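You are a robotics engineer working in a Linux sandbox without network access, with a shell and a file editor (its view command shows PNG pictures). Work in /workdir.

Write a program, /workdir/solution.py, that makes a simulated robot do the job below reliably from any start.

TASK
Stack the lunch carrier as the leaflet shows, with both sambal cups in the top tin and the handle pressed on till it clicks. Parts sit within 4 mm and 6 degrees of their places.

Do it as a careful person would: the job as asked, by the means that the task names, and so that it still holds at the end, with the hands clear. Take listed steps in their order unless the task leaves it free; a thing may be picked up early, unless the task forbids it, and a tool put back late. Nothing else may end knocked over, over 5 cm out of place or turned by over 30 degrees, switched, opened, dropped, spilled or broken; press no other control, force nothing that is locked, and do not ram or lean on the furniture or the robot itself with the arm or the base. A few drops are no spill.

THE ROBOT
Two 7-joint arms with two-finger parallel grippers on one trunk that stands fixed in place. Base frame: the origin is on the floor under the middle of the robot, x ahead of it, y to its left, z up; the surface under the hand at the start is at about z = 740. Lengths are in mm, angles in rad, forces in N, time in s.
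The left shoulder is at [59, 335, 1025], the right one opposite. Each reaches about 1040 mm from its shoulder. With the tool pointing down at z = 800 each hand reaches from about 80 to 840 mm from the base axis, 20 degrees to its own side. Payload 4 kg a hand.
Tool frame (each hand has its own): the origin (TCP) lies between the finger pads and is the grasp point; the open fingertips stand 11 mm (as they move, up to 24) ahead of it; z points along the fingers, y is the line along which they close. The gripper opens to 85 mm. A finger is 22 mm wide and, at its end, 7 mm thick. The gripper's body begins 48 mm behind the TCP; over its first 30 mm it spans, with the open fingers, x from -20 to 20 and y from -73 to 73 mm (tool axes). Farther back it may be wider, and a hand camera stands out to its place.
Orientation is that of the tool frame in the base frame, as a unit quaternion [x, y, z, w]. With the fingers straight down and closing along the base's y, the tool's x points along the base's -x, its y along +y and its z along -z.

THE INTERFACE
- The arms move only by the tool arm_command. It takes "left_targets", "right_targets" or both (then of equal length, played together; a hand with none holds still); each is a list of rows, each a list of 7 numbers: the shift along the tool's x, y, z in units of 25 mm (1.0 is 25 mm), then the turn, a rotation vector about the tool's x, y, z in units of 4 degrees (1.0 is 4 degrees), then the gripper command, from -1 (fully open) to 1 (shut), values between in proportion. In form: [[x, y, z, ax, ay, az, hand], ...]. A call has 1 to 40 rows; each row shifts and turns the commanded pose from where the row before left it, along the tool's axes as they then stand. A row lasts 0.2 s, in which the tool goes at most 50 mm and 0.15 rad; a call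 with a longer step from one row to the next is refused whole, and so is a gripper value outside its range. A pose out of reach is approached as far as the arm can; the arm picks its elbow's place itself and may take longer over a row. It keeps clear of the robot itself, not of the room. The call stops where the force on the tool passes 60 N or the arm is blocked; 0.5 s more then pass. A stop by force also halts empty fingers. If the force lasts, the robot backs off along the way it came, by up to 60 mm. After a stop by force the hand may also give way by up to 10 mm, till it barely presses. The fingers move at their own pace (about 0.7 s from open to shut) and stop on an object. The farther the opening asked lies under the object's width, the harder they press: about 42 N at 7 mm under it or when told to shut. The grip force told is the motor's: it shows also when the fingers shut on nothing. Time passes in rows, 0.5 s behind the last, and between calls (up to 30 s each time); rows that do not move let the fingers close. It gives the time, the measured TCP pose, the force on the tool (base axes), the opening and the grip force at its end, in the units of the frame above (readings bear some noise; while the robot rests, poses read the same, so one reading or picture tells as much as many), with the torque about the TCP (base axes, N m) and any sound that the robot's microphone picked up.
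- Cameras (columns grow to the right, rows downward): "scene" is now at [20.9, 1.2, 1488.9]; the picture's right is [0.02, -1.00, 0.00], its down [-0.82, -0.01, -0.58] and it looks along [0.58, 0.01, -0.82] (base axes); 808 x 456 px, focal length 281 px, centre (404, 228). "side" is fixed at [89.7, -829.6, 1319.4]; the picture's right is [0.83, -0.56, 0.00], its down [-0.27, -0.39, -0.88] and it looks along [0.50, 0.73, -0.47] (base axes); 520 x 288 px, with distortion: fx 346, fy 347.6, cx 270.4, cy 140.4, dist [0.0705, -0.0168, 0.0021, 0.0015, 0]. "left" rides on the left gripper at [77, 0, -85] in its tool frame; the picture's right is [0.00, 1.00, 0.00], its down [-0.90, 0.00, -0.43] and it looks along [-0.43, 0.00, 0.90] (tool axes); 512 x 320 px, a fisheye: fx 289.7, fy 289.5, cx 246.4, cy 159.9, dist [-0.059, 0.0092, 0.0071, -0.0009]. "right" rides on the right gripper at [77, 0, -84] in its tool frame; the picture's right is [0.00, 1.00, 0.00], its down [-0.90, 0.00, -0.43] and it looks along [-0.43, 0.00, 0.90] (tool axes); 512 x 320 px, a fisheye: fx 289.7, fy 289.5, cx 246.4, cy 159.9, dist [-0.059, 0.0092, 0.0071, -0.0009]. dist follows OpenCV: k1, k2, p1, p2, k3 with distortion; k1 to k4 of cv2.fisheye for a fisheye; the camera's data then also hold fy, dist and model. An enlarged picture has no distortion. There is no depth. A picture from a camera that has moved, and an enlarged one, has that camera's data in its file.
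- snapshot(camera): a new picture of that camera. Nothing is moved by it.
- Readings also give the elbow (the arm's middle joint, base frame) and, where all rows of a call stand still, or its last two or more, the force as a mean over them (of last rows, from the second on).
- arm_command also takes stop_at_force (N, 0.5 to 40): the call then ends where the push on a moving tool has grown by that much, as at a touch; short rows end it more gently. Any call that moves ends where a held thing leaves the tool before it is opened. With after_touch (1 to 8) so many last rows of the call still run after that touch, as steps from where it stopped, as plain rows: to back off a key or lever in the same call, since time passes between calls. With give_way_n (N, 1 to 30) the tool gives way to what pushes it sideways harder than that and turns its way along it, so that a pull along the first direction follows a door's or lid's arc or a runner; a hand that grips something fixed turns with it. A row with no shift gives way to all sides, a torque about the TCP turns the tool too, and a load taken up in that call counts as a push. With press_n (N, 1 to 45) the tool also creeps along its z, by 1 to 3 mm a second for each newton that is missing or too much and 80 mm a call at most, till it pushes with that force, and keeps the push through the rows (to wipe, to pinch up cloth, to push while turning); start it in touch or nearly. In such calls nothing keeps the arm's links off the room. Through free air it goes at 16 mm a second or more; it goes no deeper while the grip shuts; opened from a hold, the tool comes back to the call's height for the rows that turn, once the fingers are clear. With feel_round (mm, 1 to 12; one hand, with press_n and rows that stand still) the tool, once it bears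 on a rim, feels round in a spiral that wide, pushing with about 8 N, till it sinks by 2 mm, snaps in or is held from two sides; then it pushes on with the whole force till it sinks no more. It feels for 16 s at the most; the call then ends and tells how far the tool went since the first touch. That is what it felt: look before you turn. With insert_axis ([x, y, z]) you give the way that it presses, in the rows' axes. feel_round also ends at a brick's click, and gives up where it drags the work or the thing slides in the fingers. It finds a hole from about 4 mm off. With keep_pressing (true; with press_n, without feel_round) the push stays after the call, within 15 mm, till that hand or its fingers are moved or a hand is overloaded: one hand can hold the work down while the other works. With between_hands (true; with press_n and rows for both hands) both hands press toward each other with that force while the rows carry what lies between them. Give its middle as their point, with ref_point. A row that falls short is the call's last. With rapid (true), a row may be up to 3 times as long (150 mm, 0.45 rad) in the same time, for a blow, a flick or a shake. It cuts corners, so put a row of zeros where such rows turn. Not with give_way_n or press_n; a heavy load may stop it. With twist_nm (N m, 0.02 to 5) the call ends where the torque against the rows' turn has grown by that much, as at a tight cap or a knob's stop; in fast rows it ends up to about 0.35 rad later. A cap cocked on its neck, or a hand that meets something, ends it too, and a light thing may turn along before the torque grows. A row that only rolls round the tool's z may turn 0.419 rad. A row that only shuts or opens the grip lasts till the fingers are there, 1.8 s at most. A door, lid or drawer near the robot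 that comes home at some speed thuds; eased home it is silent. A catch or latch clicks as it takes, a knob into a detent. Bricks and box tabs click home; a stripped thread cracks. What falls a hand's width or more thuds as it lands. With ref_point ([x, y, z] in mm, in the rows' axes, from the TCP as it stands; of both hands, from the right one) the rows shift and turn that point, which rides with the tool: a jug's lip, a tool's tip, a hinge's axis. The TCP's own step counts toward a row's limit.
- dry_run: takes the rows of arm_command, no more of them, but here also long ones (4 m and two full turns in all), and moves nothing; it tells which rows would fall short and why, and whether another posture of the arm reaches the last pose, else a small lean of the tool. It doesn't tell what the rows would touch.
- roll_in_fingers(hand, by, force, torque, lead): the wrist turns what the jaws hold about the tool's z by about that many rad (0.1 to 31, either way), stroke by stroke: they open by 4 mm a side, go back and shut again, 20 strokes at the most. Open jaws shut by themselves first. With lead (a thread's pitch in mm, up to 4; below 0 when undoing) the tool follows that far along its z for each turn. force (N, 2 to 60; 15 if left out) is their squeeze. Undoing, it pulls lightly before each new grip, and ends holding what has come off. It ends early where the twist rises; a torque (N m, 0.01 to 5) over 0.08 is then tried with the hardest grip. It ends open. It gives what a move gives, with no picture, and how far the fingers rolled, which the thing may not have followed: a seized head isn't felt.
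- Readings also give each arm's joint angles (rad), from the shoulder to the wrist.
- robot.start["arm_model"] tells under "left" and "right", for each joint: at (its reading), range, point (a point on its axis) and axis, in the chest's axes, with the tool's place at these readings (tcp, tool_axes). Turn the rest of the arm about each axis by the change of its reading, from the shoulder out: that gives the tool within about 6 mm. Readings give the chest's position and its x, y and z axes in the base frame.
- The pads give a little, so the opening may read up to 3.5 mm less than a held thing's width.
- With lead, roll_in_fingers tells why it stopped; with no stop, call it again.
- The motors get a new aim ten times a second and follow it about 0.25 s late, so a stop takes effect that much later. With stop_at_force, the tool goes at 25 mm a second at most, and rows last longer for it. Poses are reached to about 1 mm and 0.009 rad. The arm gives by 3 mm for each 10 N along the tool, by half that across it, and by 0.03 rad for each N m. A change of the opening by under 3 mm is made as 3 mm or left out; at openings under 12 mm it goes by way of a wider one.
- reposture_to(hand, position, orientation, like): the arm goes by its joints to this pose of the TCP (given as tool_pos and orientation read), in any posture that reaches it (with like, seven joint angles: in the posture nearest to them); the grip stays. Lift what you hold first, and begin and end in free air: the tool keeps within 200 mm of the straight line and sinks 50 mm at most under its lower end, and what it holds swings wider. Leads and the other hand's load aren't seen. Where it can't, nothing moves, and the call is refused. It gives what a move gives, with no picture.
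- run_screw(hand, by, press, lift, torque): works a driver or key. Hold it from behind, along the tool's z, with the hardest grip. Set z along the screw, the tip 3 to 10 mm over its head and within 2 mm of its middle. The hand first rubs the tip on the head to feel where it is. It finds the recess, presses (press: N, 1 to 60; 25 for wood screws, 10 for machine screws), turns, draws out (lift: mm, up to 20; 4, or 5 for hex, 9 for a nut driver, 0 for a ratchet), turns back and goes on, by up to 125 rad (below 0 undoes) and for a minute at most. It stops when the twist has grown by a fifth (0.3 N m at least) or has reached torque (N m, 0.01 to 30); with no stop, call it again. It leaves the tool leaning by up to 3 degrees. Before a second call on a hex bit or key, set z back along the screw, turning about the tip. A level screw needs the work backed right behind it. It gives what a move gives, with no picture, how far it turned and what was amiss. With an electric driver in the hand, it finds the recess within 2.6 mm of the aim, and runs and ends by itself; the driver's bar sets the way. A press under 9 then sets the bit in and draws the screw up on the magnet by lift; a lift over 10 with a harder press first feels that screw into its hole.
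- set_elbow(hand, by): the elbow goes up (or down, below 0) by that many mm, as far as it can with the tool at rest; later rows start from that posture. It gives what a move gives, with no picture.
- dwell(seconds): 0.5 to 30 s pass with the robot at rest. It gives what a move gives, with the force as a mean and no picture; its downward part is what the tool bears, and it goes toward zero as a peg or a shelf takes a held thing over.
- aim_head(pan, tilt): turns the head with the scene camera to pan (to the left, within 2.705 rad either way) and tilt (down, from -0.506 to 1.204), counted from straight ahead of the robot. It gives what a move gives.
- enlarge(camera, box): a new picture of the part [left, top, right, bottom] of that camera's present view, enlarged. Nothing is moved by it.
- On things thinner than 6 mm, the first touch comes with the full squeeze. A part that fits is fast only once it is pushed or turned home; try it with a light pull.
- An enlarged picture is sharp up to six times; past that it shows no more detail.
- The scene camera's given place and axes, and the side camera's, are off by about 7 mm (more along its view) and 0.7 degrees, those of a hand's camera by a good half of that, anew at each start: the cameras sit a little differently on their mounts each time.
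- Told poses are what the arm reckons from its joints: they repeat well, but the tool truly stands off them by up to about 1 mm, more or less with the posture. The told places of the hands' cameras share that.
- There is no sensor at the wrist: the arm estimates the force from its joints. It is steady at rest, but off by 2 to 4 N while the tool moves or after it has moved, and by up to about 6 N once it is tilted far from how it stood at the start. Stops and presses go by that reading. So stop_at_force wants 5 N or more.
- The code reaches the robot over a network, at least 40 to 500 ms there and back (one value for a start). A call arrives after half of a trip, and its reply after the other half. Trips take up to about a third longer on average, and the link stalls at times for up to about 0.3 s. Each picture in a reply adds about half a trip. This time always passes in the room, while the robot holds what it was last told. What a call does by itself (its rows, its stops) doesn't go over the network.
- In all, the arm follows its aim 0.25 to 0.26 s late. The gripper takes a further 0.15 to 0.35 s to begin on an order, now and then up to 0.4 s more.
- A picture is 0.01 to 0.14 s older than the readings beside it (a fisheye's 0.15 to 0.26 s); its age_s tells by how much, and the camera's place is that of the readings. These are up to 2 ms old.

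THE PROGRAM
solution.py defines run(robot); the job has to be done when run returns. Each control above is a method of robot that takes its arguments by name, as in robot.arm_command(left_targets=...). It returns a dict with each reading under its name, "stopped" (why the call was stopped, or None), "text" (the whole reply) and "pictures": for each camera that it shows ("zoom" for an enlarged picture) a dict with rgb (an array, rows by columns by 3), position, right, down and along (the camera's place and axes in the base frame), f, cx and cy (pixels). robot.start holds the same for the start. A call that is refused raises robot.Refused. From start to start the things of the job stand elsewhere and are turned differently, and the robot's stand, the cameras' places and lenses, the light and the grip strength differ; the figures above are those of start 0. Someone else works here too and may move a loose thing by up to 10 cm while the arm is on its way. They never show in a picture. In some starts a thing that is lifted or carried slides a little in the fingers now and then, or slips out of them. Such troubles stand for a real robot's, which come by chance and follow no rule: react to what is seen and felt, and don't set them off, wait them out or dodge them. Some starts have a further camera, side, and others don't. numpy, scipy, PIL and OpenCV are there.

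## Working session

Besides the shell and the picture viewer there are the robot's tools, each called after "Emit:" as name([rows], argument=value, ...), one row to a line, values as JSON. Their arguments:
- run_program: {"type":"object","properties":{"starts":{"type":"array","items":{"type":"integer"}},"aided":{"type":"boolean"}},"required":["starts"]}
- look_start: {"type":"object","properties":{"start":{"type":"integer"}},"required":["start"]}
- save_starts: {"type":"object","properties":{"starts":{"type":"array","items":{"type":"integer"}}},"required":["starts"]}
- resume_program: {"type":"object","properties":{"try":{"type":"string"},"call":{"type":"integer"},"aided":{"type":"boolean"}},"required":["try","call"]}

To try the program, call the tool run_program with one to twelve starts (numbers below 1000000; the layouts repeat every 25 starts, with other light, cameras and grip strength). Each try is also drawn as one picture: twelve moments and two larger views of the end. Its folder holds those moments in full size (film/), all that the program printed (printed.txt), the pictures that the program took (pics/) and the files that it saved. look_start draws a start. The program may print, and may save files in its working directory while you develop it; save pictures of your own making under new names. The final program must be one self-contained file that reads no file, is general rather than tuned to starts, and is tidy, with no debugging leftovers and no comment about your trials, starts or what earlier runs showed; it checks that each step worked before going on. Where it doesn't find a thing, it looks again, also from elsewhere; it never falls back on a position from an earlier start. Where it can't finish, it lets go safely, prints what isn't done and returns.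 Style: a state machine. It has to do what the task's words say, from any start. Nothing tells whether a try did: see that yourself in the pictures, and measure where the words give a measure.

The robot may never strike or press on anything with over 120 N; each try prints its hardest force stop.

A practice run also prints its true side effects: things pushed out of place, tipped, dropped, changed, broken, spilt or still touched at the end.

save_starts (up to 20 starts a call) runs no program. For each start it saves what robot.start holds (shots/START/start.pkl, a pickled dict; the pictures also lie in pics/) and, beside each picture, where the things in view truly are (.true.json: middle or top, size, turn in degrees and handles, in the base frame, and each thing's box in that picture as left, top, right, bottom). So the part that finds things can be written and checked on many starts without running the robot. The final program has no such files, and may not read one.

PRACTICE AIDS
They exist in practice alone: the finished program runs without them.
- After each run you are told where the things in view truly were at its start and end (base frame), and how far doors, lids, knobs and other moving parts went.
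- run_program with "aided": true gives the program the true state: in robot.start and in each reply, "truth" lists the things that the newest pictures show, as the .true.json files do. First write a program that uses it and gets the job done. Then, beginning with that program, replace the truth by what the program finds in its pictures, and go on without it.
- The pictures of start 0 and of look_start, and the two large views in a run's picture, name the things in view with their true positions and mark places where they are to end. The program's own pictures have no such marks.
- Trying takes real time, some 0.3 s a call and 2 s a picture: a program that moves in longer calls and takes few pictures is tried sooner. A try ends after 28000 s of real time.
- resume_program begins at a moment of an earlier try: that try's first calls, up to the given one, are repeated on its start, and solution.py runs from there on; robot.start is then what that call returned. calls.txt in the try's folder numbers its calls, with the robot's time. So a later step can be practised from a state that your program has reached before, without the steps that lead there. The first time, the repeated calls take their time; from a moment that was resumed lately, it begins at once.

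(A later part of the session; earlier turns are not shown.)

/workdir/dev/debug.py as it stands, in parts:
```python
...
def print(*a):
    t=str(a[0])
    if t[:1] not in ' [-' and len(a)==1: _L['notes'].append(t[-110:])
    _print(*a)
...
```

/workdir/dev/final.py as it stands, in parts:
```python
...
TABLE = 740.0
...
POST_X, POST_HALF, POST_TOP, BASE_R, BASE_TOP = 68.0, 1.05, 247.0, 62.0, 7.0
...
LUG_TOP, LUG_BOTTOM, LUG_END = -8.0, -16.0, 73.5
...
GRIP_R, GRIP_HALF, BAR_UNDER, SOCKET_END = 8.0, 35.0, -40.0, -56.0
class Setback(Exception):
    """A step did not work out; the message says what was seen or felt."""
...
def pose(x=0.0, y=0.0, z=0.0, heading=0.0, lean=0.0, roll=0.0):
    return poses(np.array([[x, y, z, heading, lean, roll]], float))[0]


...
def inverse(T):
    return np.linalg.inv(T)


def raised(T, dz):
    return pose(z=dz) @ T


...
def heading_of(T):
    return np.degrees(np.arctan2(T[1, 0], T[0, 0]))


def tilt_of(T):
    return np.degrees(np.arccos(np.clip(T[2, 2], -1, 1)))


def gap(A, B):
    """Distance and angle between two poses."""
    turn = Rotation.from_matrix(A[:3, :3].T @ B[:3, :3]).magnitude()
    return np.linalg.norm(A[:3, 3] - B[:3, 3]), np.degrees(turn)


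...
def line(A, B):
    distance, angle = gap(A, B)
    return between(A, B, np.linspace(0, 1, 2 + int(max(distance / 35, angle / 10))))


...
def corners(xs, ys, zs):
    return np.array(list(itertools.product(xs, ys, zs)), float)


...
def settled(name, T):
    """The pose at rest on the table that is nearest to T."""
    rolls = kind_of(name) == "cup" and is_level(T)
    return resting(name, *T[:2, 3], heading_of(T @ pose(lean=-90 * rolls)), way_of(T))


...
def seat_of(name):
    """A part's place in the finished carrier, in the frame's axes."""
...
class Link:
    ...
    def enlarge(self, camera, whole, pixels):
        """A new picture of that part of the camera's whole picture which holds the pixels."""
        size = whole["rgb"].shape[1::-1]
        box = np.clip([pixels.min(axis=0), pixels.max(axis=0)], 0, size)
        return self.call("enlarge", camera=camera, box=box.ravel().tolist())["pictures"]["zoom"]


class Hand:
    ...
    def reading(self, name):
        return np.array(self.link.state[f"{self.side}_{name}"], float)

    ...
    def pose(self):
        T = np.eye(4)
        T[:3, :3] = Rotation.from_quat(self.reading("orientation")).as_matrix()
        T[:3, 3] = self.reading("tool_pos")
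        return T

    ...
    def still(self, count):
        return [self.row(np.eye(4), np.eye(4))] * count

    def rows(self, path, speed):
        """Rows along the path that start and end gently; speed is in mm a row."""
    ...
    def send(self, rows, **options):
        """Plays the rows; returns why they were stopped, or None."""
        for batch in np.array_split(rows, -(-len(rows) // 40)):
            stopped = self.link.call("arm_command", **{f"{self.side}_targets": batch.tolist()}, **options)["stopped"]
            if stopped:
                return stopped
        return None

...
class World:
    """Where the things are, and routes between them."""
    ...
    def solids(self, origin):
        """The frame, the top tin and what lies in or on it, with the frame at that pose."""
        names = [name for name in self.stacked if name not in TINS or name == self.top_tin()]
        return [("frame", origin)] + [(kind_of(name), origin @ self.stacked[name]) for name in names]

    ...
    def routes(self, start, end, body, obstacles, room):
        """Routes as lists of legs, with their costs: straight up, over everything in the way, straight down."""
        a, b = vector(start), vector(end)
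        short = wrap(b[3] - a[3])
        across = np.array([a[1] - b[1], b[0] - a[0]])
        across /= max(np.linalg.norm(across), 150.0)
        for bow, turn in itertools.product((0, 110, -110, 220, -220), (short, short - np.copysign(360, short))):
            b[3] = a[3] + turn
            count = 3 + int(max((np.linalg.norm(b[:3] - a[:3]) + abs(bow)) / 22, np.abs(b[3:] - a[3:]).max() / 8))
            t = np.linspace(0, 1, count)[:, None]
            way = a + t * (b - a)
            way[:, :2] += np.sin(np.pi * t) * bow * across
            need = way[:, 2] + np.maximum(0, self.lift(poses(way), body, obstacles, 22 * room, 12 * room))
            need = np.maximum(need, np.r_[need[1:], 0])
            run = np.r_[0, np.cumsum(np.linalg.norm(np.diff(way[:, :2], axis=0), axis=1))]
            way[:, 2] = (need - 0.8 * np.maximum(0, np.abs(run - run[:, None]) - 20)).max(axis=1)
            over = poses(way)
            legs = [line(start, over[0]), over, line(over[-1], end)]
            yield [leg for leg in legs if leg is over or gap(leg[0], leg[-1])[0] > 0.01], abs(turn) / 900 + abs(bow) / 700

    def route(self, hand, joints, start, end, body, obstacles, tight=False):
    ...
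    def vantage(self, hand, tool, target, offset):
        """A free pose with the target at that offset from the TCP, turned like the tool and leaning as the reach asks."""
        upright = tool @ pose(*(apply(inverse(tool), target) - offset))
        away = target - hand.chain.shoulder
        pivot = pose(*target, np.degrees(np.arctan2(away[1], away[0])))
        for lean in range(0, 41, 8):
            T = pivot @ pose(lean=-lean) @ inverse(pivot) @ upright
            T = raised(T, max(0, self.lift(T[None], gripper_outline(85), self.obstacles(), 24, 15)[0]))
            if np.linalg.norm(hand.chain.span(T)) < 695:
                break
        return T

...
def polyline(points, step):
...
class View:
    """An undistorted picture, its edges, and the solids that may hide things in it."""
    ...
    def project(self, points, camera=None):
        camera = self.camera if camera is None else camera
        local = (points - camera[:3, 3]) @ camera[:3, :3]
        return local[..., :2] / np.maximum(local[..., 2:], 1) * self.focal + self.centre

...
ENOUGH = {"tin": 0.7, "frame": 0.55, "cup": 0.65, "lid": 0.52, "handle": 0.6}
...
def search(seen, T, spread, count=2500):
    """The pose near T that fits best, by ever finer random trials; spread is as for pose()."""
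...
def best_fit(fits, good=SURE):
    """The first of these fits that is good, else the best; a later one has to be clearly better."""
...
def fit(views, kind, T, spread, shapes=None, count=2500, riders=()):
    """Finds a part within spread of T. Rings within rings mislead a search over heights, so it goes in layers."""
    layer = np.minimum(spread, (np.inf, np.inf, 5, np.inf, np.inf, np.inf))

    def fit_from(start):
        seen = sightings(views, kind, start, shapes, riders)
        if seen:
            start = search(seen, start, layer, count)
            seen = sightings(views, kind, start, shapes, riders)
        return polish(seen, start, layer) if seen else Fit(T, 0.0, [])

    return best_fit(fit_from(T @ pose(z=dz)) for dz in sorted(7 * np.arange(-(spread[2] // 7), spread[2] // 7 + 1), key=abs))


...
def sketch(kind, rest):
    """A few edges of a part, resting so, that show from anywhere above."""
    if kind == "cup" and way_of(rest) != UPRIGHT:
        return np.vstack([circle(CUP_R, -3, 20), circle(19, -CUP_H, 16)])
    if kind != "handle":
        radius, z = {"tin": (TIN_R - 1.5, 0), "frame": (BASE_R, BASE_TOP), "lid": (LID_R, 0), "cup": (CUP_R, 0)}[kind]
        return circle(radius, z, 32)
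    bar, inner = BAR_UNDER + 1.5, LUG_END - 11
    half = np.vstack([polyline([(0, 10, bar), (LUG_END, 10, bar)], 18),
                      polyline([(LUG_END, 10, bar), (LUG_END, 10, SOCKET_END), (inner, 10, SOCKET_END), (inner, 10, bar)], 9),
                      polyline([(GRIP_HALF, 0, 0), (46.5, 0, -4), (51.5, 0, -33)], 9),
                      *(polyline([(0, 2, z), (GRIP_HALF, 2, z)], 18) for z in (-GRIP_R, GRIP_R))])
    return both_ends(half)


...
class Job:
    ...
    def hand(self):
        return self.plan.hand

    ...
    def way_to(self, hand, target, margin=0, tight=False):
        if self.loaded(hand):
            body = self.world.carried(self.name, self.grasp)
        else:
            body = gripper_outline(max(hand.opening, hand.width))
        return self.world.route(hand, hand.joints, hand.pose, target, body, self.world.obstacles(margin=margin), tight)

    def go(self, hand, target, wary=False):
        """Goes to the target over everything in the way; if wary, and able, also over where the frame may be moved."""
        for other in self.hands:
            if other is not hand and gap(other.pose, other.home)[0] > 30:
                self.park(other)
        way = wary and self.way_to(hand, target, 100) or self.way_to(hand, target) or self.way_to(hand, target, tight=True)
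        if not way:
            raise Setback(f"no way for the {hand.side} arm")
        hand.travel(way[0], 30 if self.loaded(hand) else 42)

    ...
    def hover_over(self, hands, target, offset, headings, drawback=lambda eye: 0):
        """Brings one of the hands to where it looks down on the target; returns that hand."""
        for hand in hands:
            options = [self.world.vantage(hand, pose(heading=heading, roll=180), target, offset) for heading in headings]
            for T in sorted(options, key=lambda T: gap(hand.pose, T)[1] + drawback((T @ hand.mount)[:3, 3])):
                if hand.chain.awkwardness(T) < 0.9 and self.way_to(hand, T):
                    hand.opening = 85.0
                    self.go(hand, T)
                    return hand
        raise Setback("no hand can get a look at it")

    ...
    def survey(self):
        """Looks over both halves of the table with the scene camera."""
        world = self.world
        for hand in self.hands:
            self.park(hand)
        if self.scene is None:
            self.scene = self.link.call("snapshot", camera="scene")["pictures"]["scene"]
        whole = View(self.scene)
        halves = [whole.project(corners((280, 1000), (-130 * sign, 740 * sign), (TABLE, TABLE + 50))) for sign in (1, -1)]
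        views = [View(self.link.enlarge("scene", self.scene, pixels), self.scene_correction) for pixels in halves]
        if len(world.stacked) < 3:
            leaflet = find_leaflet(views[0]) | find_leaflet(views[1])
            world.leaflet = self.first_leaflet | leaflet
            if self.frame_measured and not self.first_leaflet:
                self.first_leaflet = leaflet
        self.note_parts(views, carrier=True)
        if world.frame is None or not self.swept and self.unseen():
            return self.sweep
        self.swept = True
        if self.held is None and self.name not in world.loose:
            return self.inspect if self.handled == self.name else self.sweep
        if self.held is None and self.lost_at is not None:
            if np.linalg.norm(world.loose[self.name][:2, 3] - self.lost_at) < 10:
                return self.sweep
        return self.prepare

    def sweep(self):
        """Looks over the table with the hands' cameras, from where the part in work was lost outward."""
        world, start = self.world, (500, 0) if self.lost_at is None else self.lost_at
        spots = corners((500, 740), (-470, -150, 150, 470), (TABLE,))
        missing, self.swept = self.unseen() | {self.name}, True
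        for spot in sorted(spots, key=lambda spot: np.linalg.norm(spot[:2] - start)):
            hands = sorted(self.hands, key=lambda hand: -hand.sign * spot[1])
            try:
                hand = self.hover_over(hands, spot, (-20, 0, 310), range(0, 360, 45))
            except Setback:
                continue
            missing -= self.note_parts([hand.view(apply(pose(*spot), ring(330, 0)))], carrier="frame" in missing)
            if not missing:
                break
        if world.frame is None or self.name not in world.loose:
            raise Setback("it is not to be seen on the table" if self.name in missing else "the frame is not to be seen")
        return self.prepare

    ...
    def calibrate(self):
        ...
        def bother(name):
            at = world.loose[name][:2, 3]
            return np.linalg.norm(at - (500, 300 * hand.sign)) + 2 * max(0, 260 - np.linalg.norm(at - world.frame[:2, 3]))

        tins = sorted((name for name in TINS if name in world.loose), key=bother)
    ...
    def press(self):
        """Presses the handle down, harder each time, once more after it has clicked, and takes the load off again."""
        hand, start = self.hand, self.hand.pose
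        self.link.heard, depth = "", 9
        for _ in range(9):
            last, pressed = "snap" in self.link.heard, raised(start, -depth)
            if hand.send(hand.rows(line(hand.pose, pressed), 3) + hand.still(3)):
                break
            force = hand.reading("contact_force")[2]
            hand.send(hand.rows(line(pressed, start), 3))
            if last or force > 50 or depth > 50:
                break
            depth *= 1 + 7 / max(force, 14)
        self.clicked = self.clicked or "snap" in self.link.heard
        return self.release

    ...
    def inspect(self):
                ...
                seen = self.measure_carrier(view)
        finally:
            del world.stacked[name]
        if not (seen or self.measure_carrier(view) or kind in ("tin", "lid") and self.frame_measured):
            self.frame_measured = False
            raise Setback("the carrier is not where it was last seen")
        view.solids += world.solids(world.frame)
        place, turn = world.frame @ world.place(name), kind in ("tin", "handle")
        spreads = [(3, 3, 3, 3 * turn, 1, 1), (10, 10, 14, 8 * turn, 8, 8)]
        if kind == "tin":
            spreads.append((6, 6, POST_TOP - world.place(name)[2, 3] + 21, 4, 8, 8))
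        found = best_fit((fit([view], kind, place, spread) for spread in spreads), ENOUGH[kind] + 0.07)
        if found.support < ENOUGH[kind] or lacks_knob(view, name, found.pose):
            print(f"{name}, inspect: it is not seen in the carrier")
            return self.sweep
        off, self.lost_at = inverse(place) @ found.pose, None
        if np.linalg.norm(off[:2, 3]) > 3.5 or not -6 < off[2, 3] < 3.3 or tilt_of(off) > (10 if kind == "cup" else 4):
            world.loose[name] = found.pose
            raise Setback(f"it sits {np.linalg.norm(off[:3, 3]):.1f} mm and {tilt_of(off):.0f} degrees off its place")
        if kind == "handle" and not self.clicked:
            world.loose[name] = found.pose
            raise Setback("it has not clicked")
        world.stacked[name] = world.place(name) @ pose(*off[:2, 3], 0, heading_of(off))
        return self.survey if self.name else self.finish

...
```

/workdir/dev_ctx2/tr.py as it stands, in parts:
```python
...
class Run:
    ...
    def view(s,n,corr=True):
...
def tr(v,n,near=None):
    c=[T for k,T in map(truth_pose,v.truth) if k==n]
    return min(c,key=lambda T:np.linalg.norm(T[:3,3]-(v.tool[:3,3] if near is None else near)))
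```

```bash
cd /workdir && ls; ls tries 2>/dev/null | tail -30; cat dev/sec.py; cat dev/debug.py; cat dev/calls.py
```

```text
bak
build.sh
dev
dev_ctx2
pics
runs
shots
solution.py
start0
summ.py
view
import sys,re
# sec.py RUN regex : print sections whose header matches
on=False
for l in open(f'runs/{sys.argv[1]}/printed.txt'):
    if l.startswith('---'): break
    if l.startswith('['): on=bool(re.search(sys.argv[2],l))
    if on: print(re.sub(' +',' ',l.rstrip())[:150])


# ---- DEV ONLY: logging
import pickle as _pk, time as _tm, traceback as _tb
np.set_printoptions(suppress=True, linewidth=200)
_L = dict(calls=[], fits=0, notes=[])
_print=print
def print(*a):
    t=str(a[0])
    if t[:1] not in ' [-' and len(a)==1: _L['notes'].append(t[-110:])
    _print(*a)
def _tp(t):
    n=t['name']; x,y,z=t['centre']
    if 'handle' in n:
        if t['tilt']>45: T=resting('handle',x,y,t['yaw']); T[2,3]=z-1.2
        else: T=pose(x,y,z+24,t['yaw'])
        T[:2,3]+=24*T[:2,2]
        return 'handle',T
    k=[k for k in TINS+('cup','lid','frame') if k in n]
    if not k: return None,None
    n=k[0]; T=resting(n,x,y,t['yaw']); T[2,3]+=z-TABLE-{'frame':123.5,'cup':13.5,'lid':16}.get(n,23)
    return kind_of(n),T
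_call=Link.call
def _c(self,control,**a):
    r=_call(self,control,**a)
    _L['calls'].append((control,a,{k:({c:{q:w for q,w in p.items() if q!='rgb'} for c,p in v.items()} if k=='pictures' else v) for k,v in r.items()}))
    if r.get('truth'): _L['truth']=r['truth']
    if r.get('heard'): print('      heard',r['heard'])
    if r.get('stopped') and 'as much as was asked' not in r['stopped']: print('      STOPPED',r['stopped'])
    return r
Link.call=_c
_fit=fit
def fit(views,kind,T,spread,*a,**k):
    f=_fit(views,kind,T,spread,*a,**k)
    if not _L.get('quiet') and kind=='cup':
        c=[t for t in _L.get('truth',[]) if 'cup' in t['name']]; m=apply(f.pose,[0,0,-13.5]); e=''
        if c: t=min(c,key=lambda t:np.linalg.norm(t['centre']-m)); e=f" err {(m-t['centre']).round(1)} tilt {tilt_of(f.pose):.0f}/{t['tilt']}"
        print(f"      fit#{len(_L['calls'])} {kind} s{max(spread[:2])} sup {f.support:.2f} d {wrap(vector(inverse(T)@f.pose)).round(1)}{e}")
    elif not _L.get('quiet'):
        c=[P for n,P in map(_tp,_L.get('truth',[])) if n==kind]; e=''
        if c:
            P=min(c,key=lambda P:gap(P,f.pose)[0]); e=f" err {(f.pose[:3,3]-P[:3,3]).round(1)} {wrap(heading_of(f.pose)-heading_of(P),180)*(kind in('tin','frame','handle')):.1f}"
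        print(f"      fit#{len(_L['calls'])} {kind} s{spread[0]} sup {f.support:.2f} d {wrap(vector(inverse(T)@f.pose)).round(1)}{e}")
    return f
_np=Job.note_parts
def _n(self,views,carrier):
    _L['quiet']=1; s=_np(self,views,carrier); _L['quiet']=0
    print('      seen',len(s),'of',len(self.world.loose)+1,'missing',set(self.world.loose)-s); return s
Job.note_parts=_n
def _wrap(n):
    f=getattr(Job,n)
    def g(self):
        print(f"[{self.link.state['time']:.0f}s #{len(_L['calls'])}] {self.name} {n}")
        r=f(self)
        if n=='choose': p=self.plan; print('      plan',p.hand.side,'relay' if p.relay else '',round(p.cost,1),'lean',vector(p.grasp.tool)[4].round(),'end',vector(p.end).round(1)[:4])
        if n=='calibrate': print('      corr',[wrap(vector(h.correction)).round(2) for h in self.hands])
        if n=='measure': print('      scene',wrap(vector(self.scene_correction)).round(2))
        if n in('align','thread','seat','press') and self.held is not None: print('      off',wrap(vector(inverse(self.plan.end)@self.part)).round(1),'F',self.hand.reading('contact_force'),'w',self.hand.width)
        return r
    g.__name__=n; setattr(Job,n,g)
for _n_ in 'survey sweep calibrate measure choose look take carry set_down align thread seat pull_nearer press release inspect finish recover give_up'.split(): _wrap(_n_)
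def run(robot):
    try: Job(robot).run()
    except Exception: print(_tb.format_exc())
    finally: _pk.dump((robot.start,_L['calls']),open('calls.pkl','wb')); print('-'*1900); print('t',round(_L['calls'][-1][2].get('time',0)),'calls',len(_L['calls'])); _print('\n'.join(_L['notes'][-8:]))
import sys,pickle,numpy as np
np.set_printoptions(suppress=True,precision=1,linewidth=200)
d,a,b=sys.argv[1],int(sys.argv[2]),int(sys.argv[3])
st,C=pickle.load(open(f'runs/{d}/calls.pkl','rb'))
for i in range(a,min(b,len(C))+1):
    c,ar,r=C[i-1]
    s='left' if 'left_targets' in ar or ar.get('hand')=='left' else 'right' if 'right_targets' in ar or ar.get('hand')=='right' else None
    o=f"{i} {c} t{r.get('time',0):.1f}"
    if s:
        rows=ar.get(s+'_targets',[])
        o+=f" {s} n{len(rows)} pos {np.array(r[s+'_tool_pos'])} F {np.array(r[s+'_contact_force'])} w {r[s+'_grip_width']} gf {r[s+'_grip_force']} {ar.get('stop_at_force','')} {r.get('heard') or ''} {(r.get('stopped') or '')[:70]}"
    if len(sys.argv)>4: o+=' '+str([(t['centre'],t.get('tilt')) for t in r.get('truth',[]) if sys.argv[4] in t['name']])
    print(o)
```

```bash
cd /workdir && ls runs | tail -20; python dev/sec.py 017_102 'cup 1' 2>&1 | head -90
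```

```text
014_start2
014_start5
015_start10
015_start2
015_start5
016_start2
016_start5
016_start7
017_start102
017_start109
017_start112
017_start113
017_start114
017_start115
017_start117
017_start118
017_start120
017_start122
017_start123
017_start124
Traceback (most recent call last):
  File "/workdir/dev/sec.py", line 4, in <module>
    for l in open(f'runs/{sys.argv[1]}/printed.txt'):
             ~~~~^^^^^^^^^^^^^^^^^^^^^^^^^^^^^^^^^^^
FileNotFoundError: [Errno 2] No such file or directory: 'runs/017_102/printed.txt'
```

```bash
cd /workdir && for r in runs/017_*; do echo $r; python dev/sec.py $(basename $r) 'handle (press|inspect)' | grep -E 'fit.*handle|off|heard'; done
```

```text
runs/017_start102
 heard snap
 off [0.6 0.2 1.3 0.1 0.3 0.3] F [ -0.6 -1.6 -15.9] w 15.6
 fit#292 handle s3 sup 0.88 d [-0. 0.2 0.2 -0.5 0.3 -0.7] err [1. 0.5 0.2] 0.9
runs/017_start109
 heard snap
 off [-0.6 -1.2 0.2 -0.1 -0.1 0.3] F [ 3.4 -0.1 0.2] w 16.1
 fit#285 handle s3 sup 0.84 d [-0.5 -1.8 -0.1 -0.4 -0. -1. ] err [ 1.3 -2. -0.1] 0.2
runs/017_start112
 heard snap
 off [-0.7 -0.8 1.3 0.3 -0.2 -0.1] F [ 0.3 -2.3 0.2] w 16.0
 fit#270 handle s3 sup 0.93 d [-1.2 -2.8 0.6 -0.8 -0.1 -0.7] err [ 1.4 -2.3 0.6] -1.0
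runs/017_start113
 heard snap
 off [ 0.1 -0.6 -0. -0.1 0.3 0.1] F [ 2.2 -5.6 1.6] w 15.6
 fit#296 handle s3 sup 0.78 d [ 0.4 0.5 -0.5 0.5 0.1 0.7] err [-1.7 -0.3 -0.5] 0.1
runs/017_start114
 heard snap
 off [-0.6 -0.6 -0.3 -0.2 -0.2 -0.1] F [-1.4 -3.5 -1.3] w 15.6
 fit#275 handle s3 sup 0.87 d [-0.2 -1.5 -0.8 -0.5 0.2 0.1] err [-0.7 -0.6 -0.8] -0.4
runs/017_start115
 heard snap
 off [-0. -0.9 -0.5 -0.1 -0.3 0.2] F [ 0.3 -1.1 2.5] w 16.1
 fit#281 handle s3 sup 0.77 d [-0.2 -1.4 -0.1 0.9 0. -1. ] err [ 0.6 -1.1 -0.1] 0.3
runs/017_start117
 heard snap
 off [-0.1 -0.8 0.5 -0.1 -0.1 0. ] F [ 5.9 -4.1 3.3] w 15.6
 fit#286 handle s3 sup 0.84 d [ 0.1 -1.3 0.4 0.4 -0.3 -0.7] err [1.9 0.5 0.4] -0.1
runs/017_start118
 heard snap
 off [-0.2 -0.4 0.7 0.3 0.1 0.5] F [ 1.7 2.7 -3.2] w 15.9
 fit#293 handle s3 sup 0.79 d [ 1. 2.9 0. -0.3 0.6 1.3] err [0.8 3. 0. ] -0.4
runs/017_start120
 heard snap
 off [ 0.4 -0.3 -0.8 0.1 0.5 0.2] F [ 7. -1.3 0.5] w 15.7
 fit#286 handle s3 sup 0.85 d [ 0.2 -0.1 -0.1 0.5 0.1 -1.3] err [ 0.9 1.2 -0.1] -0.4
runs/017_start122
 heard snap
 off [ 0.2 -0.3 -0.1 0.1 -0.2 0. ] F [ 4. -1.5 5.7] w 16.1
 fit#291 handle s3 sup 0.91 d [ 0.4 -0.6 -0.2 -0. 0.5 -0.4] err [ 0.5 -0.7 -0.2] -0.3
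runs/017_start123
 heard snap
 off [-0.4 -0.3 0.8 0.2 -0.1 0.1] F [ 3.5 -2.8 -10.8] w 16.0
 fit#292 handle s3 sup 0.82 d [ 1. -0.8 -0.2 2.1 0.5 -1. ] err [-0. -1.6 -0.2] 1.2
runs/017_start124
 heard snap
 off [ 0.8 -1. -0. -0.3 -0. 0.2] F [ 5.6 -0.3 -0.4] w 16.0
 fit#275 handle s3 sup 0.84 d [-0.2 -1.8 -0.1 -0. -0.3 -1.1] err [ 2.7 0.5 -0.1] 0.2
```

```bash
cd /workdir && python dev/sec.py 017_start102 'cup 1' | head -80; python dev/sec.py 017_start113 'yellow' | head -70
```

```text
[363s #169] cup 1 survey
 seen 5 of 5 missing set()
[371s #173] cup 1 choose
 plan right 2.7 lean 27.0 end [592.8 164.3 946. -84.9]
[371s #173] cup 1 look
 fit#175 cup s14.0 sup 1.00 d [-0.3 1. -0.4 0. 0. 0. ] err [-0.5 0.9 0.1] tilt 0/0
 fit#177 cup s4.0 sup 1.00 d [ 0.1 0.1 -0. 0. 0. 0. ] err [-0.4 0.9 0.5] tilt 0/0
[387s #177] cup 1 take
 fit#182 cup s2.0 sup 0.86 d [-0. -0.4 0.4 -0. 0.1 0.2] err [-0.1 0.9 -0. ] tilt 0/0
[394s #182] cup 1 carry
[400s #183] cup 1 align
 fit#184 cup s2.0 sup 0.94 d [-0.3 0.2 -0.2 0. 0.2 -0.2] err [-0.6 0.7 -0.2] tilt 0/0
 fit#184 tin s4 sup 0.93 d [-0.4 -0.5 -1.2 0. 0. 0. ] err [-0.1 0. -1.2] 0.1
 off [-0.3 -0.2 54.9 -0.5 -0.2 -0.2] F [ 0.3 -0.3 -1.7] w 42.8
[402s #186] cup 1 seat
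 off [ 0. 0.3 -0.2 -0.3 0. -0.1] F [-0.8 -0.6 1.2] w 42.8
[408s #189] cup 1 release
[411s #191] cup 1 inspect
 fit#193 tin s5 sup 0.90 d [-0.3 0.1 -0.5 -0.1 0. 0. ] err [-0.2 -0.3 -0.5] 0.0
 fit#193 frame s1.2 sup 0.86 d [ 0.2 -0.7 -1.2 -0. 0. 0. ] err [-0.4 0.7 -0.7] 0.1
 fit#193 cup s3 sup 0.92 d [ 3.5 -2. -4.4 0. 1.4 1.1] err [ 0.7 3.8 -3.9] tilt 2/0
cup 1, inspect: it sits 5.9 mm and 2 degrees off its place
[414s #193] cup 1 recover
[414s #193] cup 1 survey
 seen 4 of 5 missing {'cup 1'}
[421s #196] cup 1 choose
 plan left 0.0 lean 0.0 end [593.3 163.5 946. -85. ]
[421s #196] cup 1 look
 fit#198 cup s14 sup 1.00 d [-2.1 2. 3.8 0. 2.9 -2. ] err [-0.5 1. 0. ] tilt 4/0
 fit#200 cup s4 sup 0.97 d [ 1.6 0.2 -1.6 -0. -1.4 0.7] err [-1. 2.7 -1.7] tilt 3/0
[439s #200] cup 1 take
 fit#205 cup s2.0 sup 0.90 d [ 1.6 -0.4 1.9 -0. 2.8 -0.6] err [-1.1 1.9 -0.9] tilt 0/0
[445s #205] cup 1 carry
[448s #206] cup 1 align
 fit#207 cup s2.0 sup 0.92 d [-0.1 -0.1 -0.6 -0. 0.2 0.3] err [-0.4 1.8 -0.7] tilt 1/1
 fit#207 tin s4 sup 0.85 d [ 1.6 0.2 -1. 0. 0. 0. ] err [-0.6 1.3 -1. ] 0.0
 off [ 0.3 0.6 55.6 0. -0. -0.1] F [-0.2 0.1 -0.6] w 42.8
[449s #208] cup 1 seat
 off [-0.2 0.1 -0.9 0. 0.1 0.4] F [-1.4 0.4 4.7] w 42.8
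[455s #211] cup 1 release
[458s #213] cup 1 inspect
 fit#215 tin s5 sup 0.99 d [-1.4 -0.6 -0.2 0.2 0. 0. ] err [ 0.2 -0. -0.2] 0.2
 fit#215 frame s1.2 sup 0.93 d [-0.3 0.1 -0.6 0. 0. 0. ] err [-0.1 0.8 -0.1] 0.4
 fit#215 cup s3 sup 0.95 d [ 0.5 -1.1 -1.8 0. 1. 0.5] err [ 0.5 1.2 -1.3] tilt 1/0
[137s #54] yellow survey
 seen 9 of 9 missing set()
[145s #57] yellow choose
 plan left 1.4 lean 20.0 end [636. -83.4 832. 162.5]
[145s #57] yellow look
 fit#59 tin s14.0 sup 0.93 d [ 0.5 -0.4 0.8 -0.4 0. 0. ] err [-2.2 0.6 0.8] -0.1
 fit#61 tin s4.0 sup 0.09 d [ 0.1 -5.2 -2.2 -0.3 0. 0. ] err [-38.1 -84.9 -2.2] -0.3
yellow, look: it is not where it was last seen
[157s #61] yellow recover
[157s #61] yellow survey
 seen 9 of 9 missing set()
[162s #64] yellow choose
 plan left 1.4 lean 20.0 end [636. -83.4 832. 162.5]
[162s #64] yellow look
 fit#66 tin s14.0 sup 0.89 d [ 0. -0.6 0.3 -0.6 0. 0. ] err [-2.5 -0.1 0.3] -0.2
 fit#68 tin s4.0 sup 0.89 d [ 0.1 -0. 0.3 -0.2 0. 0. ] err [-2.5 -0.1 0.3] -0.4
[175s #68] yellow take
 fit#73 tin s2 sup 0.88 d [ 1.3 -1.5 0.1 -2.2 -0.9 1. ] err [-1.9 0.6 -1.6] -1.5
[182s #73] yellow carry
[188s #74] yellow align
 fit#76 tin s2 sup 0.97 d [ 0.6 0.6 0.8 0.9 0.9 -0.3] err [-2.1 0.5 -1. ] -0.6
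 fit#76 tin s4 sup 0.99 d [5. 1.2 0.2 0. 0. 0. ] err [-4.4 0.6 0.2] 0.4
yellow, align: the carrier is not where it was last seen
[188s #76] yellow recover
[188s #76] yellow survey
 seen 8 of 8 missing set()
[195s #79] yellow measure
 fit#81 tin s5 sup 0.98 d [-1.2 -1.2 1.4 -0. 0. 0. ] err [1.2 0.9 1.4] 0.3
 fit#81 frame s1.2 sup 0.66 d [ 0.8 1.2 -0.8 1.2 0. 0. ] err [ 0.4 0.3 -0.3] 0.6
 fit#81 frame s3 sup 0.86 d [ 0.8 2.4 -0.7 0.1 0. 0. ] err [ 0. -0.8 -0.2] -0.4
 scene [-0.91 -1.22 1.53 0.39 -0.1 0.03]
[206s #81] yellow choose
 plan left 0.5 lean 20.0 end [635. -84.8 832. 162.6]
[206s #81] yellow carry
[216s #83] yellow align
 fit#85 tin s2 sup 0.96 d [ 0.2 0.8 0.3 -0. -0. -0.1] err [-1.4 1. -1. ] -0.2
 fit#85 tin s4 sup 0.96 d [3.2 0.7 0.8 0. 0. 0. ] err [-2. 1.2 0.8] 0.3
 fit#85 frame s3 sup 1.00 d [-1.5 -1.4 0. 0. 0. 0. ] err [-1.4 0.5 0.5] -0.4
 off [ 0.1 -0.9 -146.6 0.1 0. 0. ] F [ 0.1 0.8 -2.3] w 4.0
[218s #87] yellow thread
 fit#93 tin s2 sup 0.98 d [ 0. -0.1 -0.1 -0. 0.1 0.1] err [-1.2 1.1 -0.9] -0.7
 off [ 0. -0.5 164.2 -0.3 0.1 -0.1] F [-0.2 1.5 -2.8] w 4.0
[226s #93] yellow seat
 off [-0.7 0.3 -0.2 0.1 0. 0. ] F [0. 1.2 0.7] w 4.0
[238s #97] yellow release
[242s #99] yellow inspect
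 fit#101 tin s5 sup 0.95 d [-0.2 -0.3 -0.5 0.3 0. 0. ] err [-1. 1.7 -0.5] -0.1
 fit#101 frame s1.2 sup 0.85 d [-0.5 0.6 -2. -0.3 0. 0. ] err [-0.7 0. -1.5] -0.3
 fit#101 frame s3 sup 0.85 d [-0.5 0.6 -2.1 -0.3 0. 0. ] err [-0.7 -0. -1.6] -0.4
 fit#101 tin s3 sup 0.95 d [ 0.5 -0.6 -0.4 0.2 -0.4 -0.3] err [-1. 1.7 -0.4] -0.1
```

```bash
cd /workdir && python dev/sec.py 017_start102 'handle (seat|press|release)'; python dev/calls.py 017_start102 280 291 handle | cut -c1-200; python dev/sec.py 017_start123 'handle (seat|press|release)'; python dev/calls.py 017_start123 280 291 handle | cut -c1-200; python dev/calls.py 017_start122 278 291 handle | cut -c1-200
```

```text
[603s #280] handle seat
 off [ 0.4 -1. 2.9 0.1 0.4 -0.2] F [ 1.7 -2.6 -0.3] w 15.6
[605s #281] handle press
 heard snap
 off [0.6 0.2 1.3 0.1 0.3 0.3] F [ -0.6 -1.6 -15.9] w 15.6
[626s #289] handle release
280 enlarge t0.0 [([594.0, 134.0, 1011.0], 1)]
281 arm_command t605.1 left n8 pos [ 577.5  131.9 1028.1] F [ 1.7 -2.6 -0.3] w 15.6 gf 36.9 7  stopped in row 7 (left hand): the force on the tool changed by as much [([594.0, 135.0, 1005.0], 1)]
282 arm_command t607.7 left n10 pos [ 577.7  131.6 1026.8] F [ 1.3 -1.6  9.8] w 15.6 gf 36.3    [([594.0, 135.0, 1004.0], 0)]
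283 arm_command t609.6 left n7 pos [ 577.5  131.8 1027.7] F [ 0.9 -2.3 -1.8] w 15.6 gf 37.4    [([594.0, 135.0, 1005.0], 0)]
284 arm_command t612.4 left n11 pos [ 577.8  131.9 1026.6] F [ 0.5 -1.4 16.1] w 15.6 gf 36.8    [([594.0, 135.0, 1004.0], 0)]
285 arm_command t614.5 left n8 pos [ 577.8  131.5 1027.4] F [ 2.7 -1.2 -2. ] w 15.6 gf 36.9    [([594.0, 135.0, 1005.0], 0)]
286 arm_command t617.7 left n13 pos [ 578.2  132.1 1025.4] F [ 0.8 -2.6 21.6] w 15.9 gf 37.1  snap  [([595.0, 135.0, 1003.0], 0)]
287 arm_command t620.2 left n10 pos [ 577.5  131.9 1026.1] F [ 2.4 -1.  -6. ] w 15.9 gf 37.4    [([594.0, 135.0, 1003.0], 0)]
288 arm_command t623.5 left n14 pos [ 578.4  131.6 1025.1] F [ 0.9 -1.7 27. ] w 15.9 gf 37.0    [([595.0, 135.0, 1003.0], 0)]
289 arm_command t626.5 left n12 pos [ 576.3  132.  1026.6] F [ -0.6  -1.6 -15.9] w 15.6 gf 37.1    [([593.0, 135.0, 1003.0], 0)]
290 arm_command t628.9 left n1 pos [ 577.   131.3 1026.5] F [-2.5 -2.6 -2.2] w 32.5 gf 0.0    [([593.0, 135.0, 1003.0], 0)]
291 arm_command t631.5 left n10 pos [ 506.4  125.4 1027.3] F [-0.8 -1.4 -1.1] w 32.5 gf 0.1    [([593.0, 135.0, 1003.0], 0)]
[688s #280] handle seat
 off [-0.5 -0.9 2.4 -0.2 -0.2 -0.1] F [ 3.1 -3.4 1.6] w 16.0
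[692s #281] handle press
 heard snap
 off [-0.4 -0.3 0.8 0.2 -0.1 0.1] F [ 3.5 -2.8 -10.8] w 16.0
[715s #289] handle release
280 enlarge t0.0 [([542.0, 42.0, 1013.0], 1)]
281 arm_command t691.9 left n9 pos [ 539.7   60.1 1028.1] F [ 3.1 -3.4  1.6] w 16.0 gf 35.8 7  stopped in row 8 (left hand): the force on the tool changed by as much [([541.0, 41.0, 1005.0], 1)]
282 arm_command t694.7 left n10 pos [ 540.4   59.2 1027. ] F [ 3.6 -4.7 13.4] w 16.0 gf 36.0    [([541.0, 41.0, 1004.0], 0)]
283 arm_command t697.0 left n7 pos [ 540.    59.8 1028. ] F [ 3.2 -5.9  0.5] w 16.0 gf 35.8    [([541.0, 41.0, 1005.0], 1)]
284 arm_command t700.0 left n11 pos [ 540.    59.6 1026. ] F [ 4.2 -3.  21.7] w 16.0 gf 35.7    [([541.0, 41.0, 1003.0], 1)]
285 arm_command t702.5 left n8 pos [ 539.9   59.5 1027.7] F [ 3.2 -5.9  1.3] w 16.0 gf 35.6    [([541.0, 41.0, 1005.0], 1)]
286 arm_command t705.7 left n12 pos [ 540.4   59.2 1025.6] F [ 6.2 -4.8 27.6] w 16.0 gf 35.9  snap  [([541.0, 41.0, 1003.0], 0)]
287 arm_command t708.4 left n9 pos [ 539.7   60.8 1026.5] F [ 4.4 -4.9 -3.4] w 16.0 gf 36.0    [([541.0, 42.0, 1003.0], 0)]
288 arm_command t711.8 left n13 pos [ 541.1   59.1 1025.2] F [ 5.7 -1.1 30.5] w 16.0 gf 35.7    [([542.0, 41.0, 1003.0], 0)]
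289 arm_command t714.9 left n11 pos [ 539.7   60.7 1026.5] F [  3.5  -2.8 -10.8] w 16.0 gf 35.5    [([541.0, 42.0, 1003.0], 0)]
290 arm_command t717.6 left n1 pos [ 540.5   60.4 1026.7] F [ 3.  -2.4  1.2] w 32.3 gf 0.0    [([542.0, 42.0, 1003.0], 0)]
291 arm_command t720.4 left n10 pos [ 536.8  130.6 1028.2] F [ 3.  -2.5  0.2] w 32.3 gf 0.2    [([542.0, 42.0, 1003.0], 0)]
278 arm_command t707.9 left n2 pos [ 600.6   92.5 1055.8] F [2.3 1.2 1.4] w 16.1 gf 44.4    [([595.0, 73.0, 1033.0], 1)]
279 arm_command t709.1 left n2 pos [ 599.9   92.7 1056.3] F [2.6 0.  2.6] w 16.1 gf 43.7    [([594.0, 73.0, 1034.0], 1)]
280 arm_command t711.3 left n7 pos [ 600.4   92.4 1046. ] F [1.7 1.2 2.3] w 16.1 gf 43.9    [([595.0, 73.0, 1023.0], 1)]
281 arm_command t712.5 left n2 pos [ 600.4   92.4 1045.7] F [2.2 1.7 1.2] w 16.1 gf 43.8    [([595.0, 73.0, 1023.0], 0)]
282 arm_command t715.0 left n8 pos [ 599.5   93.  1034.8] F [2.1 0.6 1.5] w 16.1 gf 43.8 6   [([594.0, 74.0, 1012.0], 0)]
283 enlarge t0.0 [([594.0, 74.0, 1012.0], 0)]
284 arm_command t718.2 left n8 pos [ 600.3   92.4 1027.2] F [1.1 0.1 8.1] w 16.1 gf 44.0 7   [([595.0, 73.0, 1004.0], 0)]
285 arm_command t721.0 left n10 pos [ 600.5   92.1 1025.5] F [ 2.7  1.5 18.1] w 16.1 gf 43.9  snap  [([595.0, 72.0, 1003.0], 0)]
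286 arm_command t723.2 left n7 pos [ 600.5   92.2 1025.7] F [ 2.5 -0.6  6.4] w 16.1 gf 44.1    [([595.0, 73.0, 1003.0], 0)]
287 arm_command t726.0 left n10 pos [ 600.5   92.1 1025.4] F [ 2.6  0.1 22.7] w 16.1 gf 43.6    [([595.0, 73.0, 1003.0], 0)]
288 arm_command t728.5 left n8 pos [ 600.2   92.3 1025.8] F [ 4.  -1.5  5.7] w 16.1 gf 43.9    [([595.0, 73.0, 1003.0], 0)]
289 arm_command t730.7 left n1 pos [ 600.4   92.  1025.7] F [1.4 0.9 3. ] w 31.7 gf 0.0    [([595.0, 73.0, 1003.0], 0)]
290 arm_command t733.5 left n10 pos [ 620.8  159.1 1022.5] F [ 3.1 -1.8  2.1] w 31.7 gf 0.0    [([595.0, 73.0, 1003.0], 0)]
291 enlarge t0.0 [([595.0, 73.0, 1003.0], 0)]
```

```bash
cd /workdir && cat dev/t23.py; ls runs/017_start102/pics | head; cat build.sh
```

```text
# offline test of measure_carrier on the pictures of aided runs
exec(open('dev/tr.py').read()); exec(open('dev/p3_job.py').read())
rng=np.random.default_rng(1); E=[]
for d in sys.argv[2:]:
    R=Run(d); st=''; ns=[]
    for l in open(d+'/printed.txt'):
        if l.startswith('['): st=l
        m=re.search(r'fit#(\d+) frame s(3|1.2) ',l)
        if m and re.search('inspect|measure',st) and int(m[1]) not in ns: ns.append(int(m[1]))
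    o=[]
    for n in ns[:10]:
        v=R.view(n); F=settled('frame',tr(v,'frame')); J=Job.__new__(Job); w=J.world=World(); J.anchor=None
        for k,T in map(truth_pose,v.truth):
            if T is not None and k not in('frame','handle') and np.linalg.norm(T[:2,3]-F[:2,3])<40 and T[2,3]<975:
                if k=='cup': k='cup 1' if (inverse(F)@T)[0,3]>0 else 'cup 2'
                w.stacked[k]=seat_of(k)
        big=sys.argv[1]=='big'
        w.frame=F@pose(*rng.uniform(-1,1,2)*(17 if big else 2.5),0,rng.uniform(-1,1)*(14 if big else 2.5))
        t0=time.time(); ok=J.measure_carrier(v); e=wrap(vector(inverse(F)@w.frame)); e[3]=wrap(e[3],180)
        cx=apply(inverse(F),v.camera[:3,3])[0]
        E.append((np.hypot(*e[:2]),abs(e[3]),abs(abs(cx)-68),time.time()-t0))
        if not ok or E[-1][0]>1.8 or E[-1][1]>1.3: o.append(f"#{n} {w.top()[0]} {'' if ok else 'FAIL'} {E[-1][0]:.1f}/{e[3]:.1f} cx{cx:.0f}")
    print(d,len(ns),' | '.join(o),flush=True)
E=np.array(E); print(np.percentile(E,[50,90,100],axis=0).round(1))
000_left.json
000_left.png
000_right.json
000_right.png
000_scene.json
000_scene.png
000_side.json
000_side.png
007_scene.json
007_scene.png
#!/bin/sh
cd /workdir; cat dev/p0_head.py dev/p1_motion.py dev/p2_vision.py dev/p3_job.py > dev/final.py
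if [ "$1" = final ]; then cp dev/final.py solution.py; else cat dev/final.py dev/debug.py > solution.py; fi
python3 -m pyflakes dev/final.py 2>/dev/null; python3 -c "exec(open('solution.py').read())"; wc -l dev/final.py
```

```bash
cd /workdir && cat dev/tr.py; cat > dev/t26.py <<'EOF'
# offline test of the inspect fit: tight height first
exec(open('dev/tr.py').read()); exec(open('dev/p3_job.py').read())
rng=np.random.default_rng(1); E={}
for d in sys.argv[1:]:
    R=Run(d); st=''; ns=[]
    for l in open(d+'/printed.txt'):
        if l.startswith('['): st=l
        m=re.search(r'fit#(\d+) (cup|lid|handle) s3 ',l)
        if m and re.search(r'\] '+m[2]+'.* inspect',st) and (int(m[1]),m[2]) not in ns: ns.append((int(m[1]),m[2],'cup 2' in st))
    for n,kind,second in dict.fromkeys(ns):
        v=R.view(n); F=tr(v,'frame')
        if F is None: continue
        F=settled('frame',F); w=World(); w.frame=F
        parts=[]
        for k,T in map(truth_pose,v.truth):
            if T is not None and k not in('frame',) and np.linalg.norm(T[:2,3]-F[:2,3])<40:
                if k.startswith(kind): parts.append(T); continue
                if k=='cup': k='cup 1' if (inverse(F)@T)[0,3]>0 else 'cup 2'
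                w.stacked[k]=seat_of(k)
        v.solids+=w.solids(F)
        for T in parts:
            T=pose(*T[:3,3],heading_of(F))
            place=T@pose(*rng.uniform(-1,1,2)*1.5,0); turn=kind=='handle'
            for rise in (0.6,1,3):
                f=fit([v],kind,place,(3,3,rise,3*turn,1,1))
                E.setdefault((kind,rise),[]).append((np.linalg.norm(f.pose[:2,3]-T[:2,3]),abs(f.pose[2,3]-T[2,3]),f.support))
for k,e in E.items():
    e=np.array(e); print(k,len(e),'xy',np.percentile(e[:,0],[50,90,100]).round(1),'z',np.percentile(e[:,1],[50,90,100]).round(1),'sup',np.percentile(e[:,2],[0,10,50]).round(2))
EOF
timeout 560 python dev/t26.py runs/017_*
```

```text
exec(open('dev/tv.py').read())
import glob
class Run:
    def __init__(s,d):
        s.d=d; s.start,s.calls=pickle.load(open(d+'/calls.pkl','rb'))
        t=open(d+'/printed.txt').read()
        m=re.findall(r'corr \[array\(\[(.*?)\]\), array\(\[(.*?)\]\)',t); s.corr={k:pose(*eval(v)) for k,v in zip(('left','right'),m[-1])} if m else {}
        m=re.findall(r'scene \[(.*?)\]',t); s.corr['scene']=pose(*map(float,m[-1].split())) if m else np.eye(4)
        s.files=sorted(glob.glob(d+'/pics/*_zoom.png')); s.z=[i+1 for i,c in enumerate(s.calls) if c[0]=='enlarge']
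    def view(s,n,corr=True):
        c,a,r=s.calls[n-1]; p=dict(r['pictures']['zoom']); p['rgb']=cv2.imread(s.files[s.z.index(n)])[...,::-1].copy(); side=a['camera']
        st={}
        for q in s.calls[:n]: st.update(q[2])
        sol=[]
        if side!='scene':
            T=np.eye(4); T[:3,:3]=Rotation.from_quat(st[side+'_orientation']).as_matrix(); T[:3,3]=st[side+'_tool_pos']; sol=[(st[side+'_grip_width'],T)]
        v=View(p,s.corr.get(side,np.eye(4)) if corr else np.eye(4),sol); v.rgb=p['rgb']; v.truth=st.get('truth'); v.tool=sol and sol[0][1]; v.side=side
        return v
def tr(v,n,near=None):
    c=[T for k,T in map(truth_pose,v.truth) if k==n]
    return min(c,key=lambda T:np.linalg.norm(T[:3,3]-(v.tool[:3,3] if near is None else near)))
('cup', 0.6) 37 xy [1.  1.6 2.4] z [0.7 1.3 1.4] sup [0.8  0.85 0.97]
('cup', 1) 37 xy [1.1 2.  2.7] z [1.1 1.7 2.1] sup [0.84 0.86 0.97]
('cup', 3) 37 xy [1.1 2.4 4.4] z [1.6 3.1 4.1] sup [0.8  0.86 0.97]
('lid', 0.6) 12 xy [0.8 1.7 2.3] z [0.2 0.6 0.6] sup [0.85 0.88 0.98]
('lid', 1) 12 xy [0.8 1.7 2.3] z [0.2 0.6 0.7] sup [0.85 0.88 0.98]
('lid', 3) 12 xy [0.8 1.7 2.3] z [0.2 0.6 0.6] sup [0.85 0.88 0.98]
('handle', 0.6) 12 xy [1.7 2.7 3.1] z [0.2 0.6 0.8] sup [0.77 0.79 0.84]
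('handle', 1) 12 xy [1.7 2.7 3.1] z [0.2 0.6 0.8] sup [0.78 0.78 0.84]
('handle', 3) 12 xy [1.8 2.7 3.1] z [0.2 0.6 0.8] sup [0.78 0.78 0.85]
```

```bash
cd /workdir && mkdir -p bak/c6 && cp dev/p*.py bak/c6/ && cat > /tmp/e20.py <<'EOF'
def sub(f,a,b):
    s=open(f).read(); assert s.count(a)==1,(s.count(a),a); open(f,'w').write(s.replace(a,b))
p0,p1,p2,p3=['/workdir/dev/'+n for n in ('p0_head.py','p1_motion.py','p2_vision.py','p3_job.py')]
# ---- edits
sub(p3,'''        hand, start = self.hand, self.hand.pose
        self.link.heard, depth = "", 9
        for _ in range(9):
            last, pressed = "snap" in self.link.heard, raised(start, -depth)
            if hand.send(hand.rows(line(hand.pose, pressed), 3) + hand.still(3)):
                break
            force = hand.reading("contact_force")[2]
            hand.send(hand.rows(line(pressed, start), 3))
''','''        hand, rest = self.hand, self.hand.pose
        self.link.heard, depth = "", 9
        for _ in range(9):
            last, pressed = "snap" in self.link.heard, raised(rest, -depth)
            if hand.send(hand.rows(line(rest, pressed), 3) + hand.still(3)):
                break
            force = hand.reading("contact_force")[2]
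            if "snap" in self.link.heard:
                rest[2, 3] = min(rest[2, 3], hand.pose[2, 3] + 1)
            hand.send(hand.rows(line(pressed, rest), 3))
''')
sub(p3,'''        spreads = [(3, 3, 3, 3 * turn, 1, 1), (10, 10, 14, 8 * turn, 8, 8)]
        if kind == "tin":
            spreads.append((6, 6, POST_TOP - world.place(name)[2, 3] + 21, 4, 8, 8))
        found = best_fit((fit([view], kind, place, spread) for spread in spreads), ENOUGH[kind] + 0.07)
''','''        found = best_fit(fit([view], kind, place, (3, 3, rise, 3 * turn, 1, 1)) for rise in (0.6, 3))
        wider = [(10, 10, 14, 8 * turn, 8, 8)]
        if kind == "tin":
            wider.append((6, 6, POST_TOP - world.place(name)[2, 3] + 21, 4, 8, 8))
        found = best_fit(itertools.chain([found], (fit([view], kind, place, spread) for spread in wider)),
                         ENOUGH[kind] + 0.07)
''')
sub(p3,'''        if np.linalg.norm(off[:2, 3]) > 3.5 or not -6 < off[2, 3] < 3.3 or tilt_of(off) > (10 if kind == "cup" else 4):
''','''        # The handle is seen from its side, where distances show less well; once clicked, its sockets centre it.
        aside, lean = {"handle": (5.5, 4), "cup": (3.5, 10)}.get(kind, (3.5, 4))
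        if np.linalg.norm(off[:2, 3]) > aside or not -6 < off[2, 3] < 3.3 or tilt_of(off) > lean:
''')
EOF
python /tmp/e20.py && ./build.sh && awk 'length>120' dev/final.py | wc -l && awk 'length>120 {print FILENAME": "FNR": "length}' dev/p*.py
```

```text
1789 dev/final.py
9
dev/p1_motion.py: 355: 122
dev/p1_motion.py: 373: 122
dev/p2_vision.py: 317: 125
dev/p2_vision.py: 377: 126
dev/p3_job.py: 102: 123
dev/p3_job.py: 138: 121
dev/p3_job.py: 308: 122
dev/p3_job.py: 341: 121
dev/p3_job.py: 356: 122
```

```bash
cd /workdir && cat > /tmp/e21.py <<'EOF'
exec(open('/tmp/e20.py').read().split('# ---- edits')[0])
sub(p3,'''        found = best_fit(fit([view], kind, place, (3, 3, rise, 3 * turn, 1, 1)) for rise in (0.6, 3))
        wider = [(10, 10, 14, 8 * turn, 8, 8)]
        if kind == "tin":
            wider.append((6, 6, POST_TOP - world.place(name)[2, 3] + 21, 4, 8, 8))
        found = best_fit(itertools.chain([found], (fit([view], kind, place, spread) for spread in wider)),
                         ENOUGH[kind] + 0.07)
''','''        spreads = [(3, 3, 0.6 if kind == "cup" else 3, 3 * turn, 1, 1), (10, 10, 14, 8 * turn, 8, 8)]
        if kind == "tin":
            spreads.append((6, 6, POST_TOP - world.place(name)[2, 3] + 21, 4, 8, 8))
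        found = best_fit((fit([view], kind, place, spread) for spread in spreads), ENOUGH[kind] + 0.07)
''')
sub(p1,'''            yield [leg for leg in legs if leg is over or gap(leg[0], leg[-1])[0] > 0.01], abs(turn) / 900 + abs(bow) / 700
''','''            legs = [leg for leg in legs if leg is over or gap(leg[0], leg[-1])[0] > 0.01]
            yield legs, abs(turn) / 900 + abs(bow) / 700
''')
sub(p1,'''"""A free pose with the target at that offset from the TCP, turned like the tool and leaning as the reach asks."""''',
 '''"""A free pose with the target at that offset from the TCP, turned like the tool and leaning as needed."""''')
sub(p2,'''    return best_fit(fit_from(T @ pose(z=dz)) for dz in sorted(7 * np.arange(-(spread[2] // 7), spread[2] // 7 + 1), key=abs))
''','''    heights = 7 * np.arange(-(spread[2] // 7), spread[2] // 7 + 1)
    return best_fit(fit_from(T @ pose(z=dz)) for dz in sorted(heights, key=abs))
''')
sub(p2,'''    half = np.vstack([polyline([(0, 10, bar), (LUG_END, 10, bar)], 18),
                      polyline([(LUG_END, 10, bar), (LUG_END, 10, SOCKET_END), (inner, 10, SOCKET_END), (inner, 10, bar)], 9),
''','''    socket = [(LUG_END, 10, bar), (LUG_END, 10, SOCKET_END), (inner, 10, SOCKET_END), (inner, 10, bar)]
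    half = np.vstack([polyline([(0, 10, bar), (LUG_END, 10, bar)], 18), polyline(socket, 9),
''')
sub(p3,'''        way = wary and self.way_to(hand, target, 100) or self.way_to(hand, target) or self.way_to(hand, target, tight=True)
''','''        way = (wary and self.way_to(hand, target, margin=100) or self.way_to(hand, target)
               or self.way_to(hand, target, tight=True))
''')
sub(p3,'''            options = [self.world.vantage(hand, pose(heading=heading, roll=180), target, offset) for heading in headings]
''','''            options = [self.world.vantage(hand, pose(heading=h, roll=180), target, offset) for h in headings]
''')
sub(p3,'''        halves = [whole.project(corners((280, 1000), (-130 * sign, 740 * sign), (TABLE, TABLE + 50))) for sign in (1, -1)]
        views = [View(self.link.enlarge("scene", self.scene, pixels), self.scene_correction) for pixels in halves]
''','''        halves = [corners((280, 1000), (-130 * sign, 740 * sign), (TABLE, TABLE + 50)) for sign in (1, -1)]
        views = [View(self.link.enlarge("scene", self.scene, whole.project(half)), self.scene_correction)
                 for half in halves]
''')
sub(p3,'''            raise Setback("it is not to be seen on the table" if self.name in missing else "the frame is not to be seen")
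''','''            raise Setback(f"the {'part' if self.name in missing else 'frame'} is not to be seen on the table")
''')
sub(p3,'''            return np.linalg.norm(at - (500, 300 * hand.sign)) + 2 * max(0, 260 - np.linalg.norm(at - world.frame[:2, 3]))
''','''            crowding = max(0, 260 - np.linalg.norm(at - world.frame[:2, 3]))
            return np.linalg.norm(at - (500, 300 * hand.sign)) + 2 * crowding
''')
EOF
python /tmp/e21.py && ./build.sh && awk 'length>120 {print FILENAME": "FNR": "length}' dev/p*.py
```

```text
1792 dev/final.py
```

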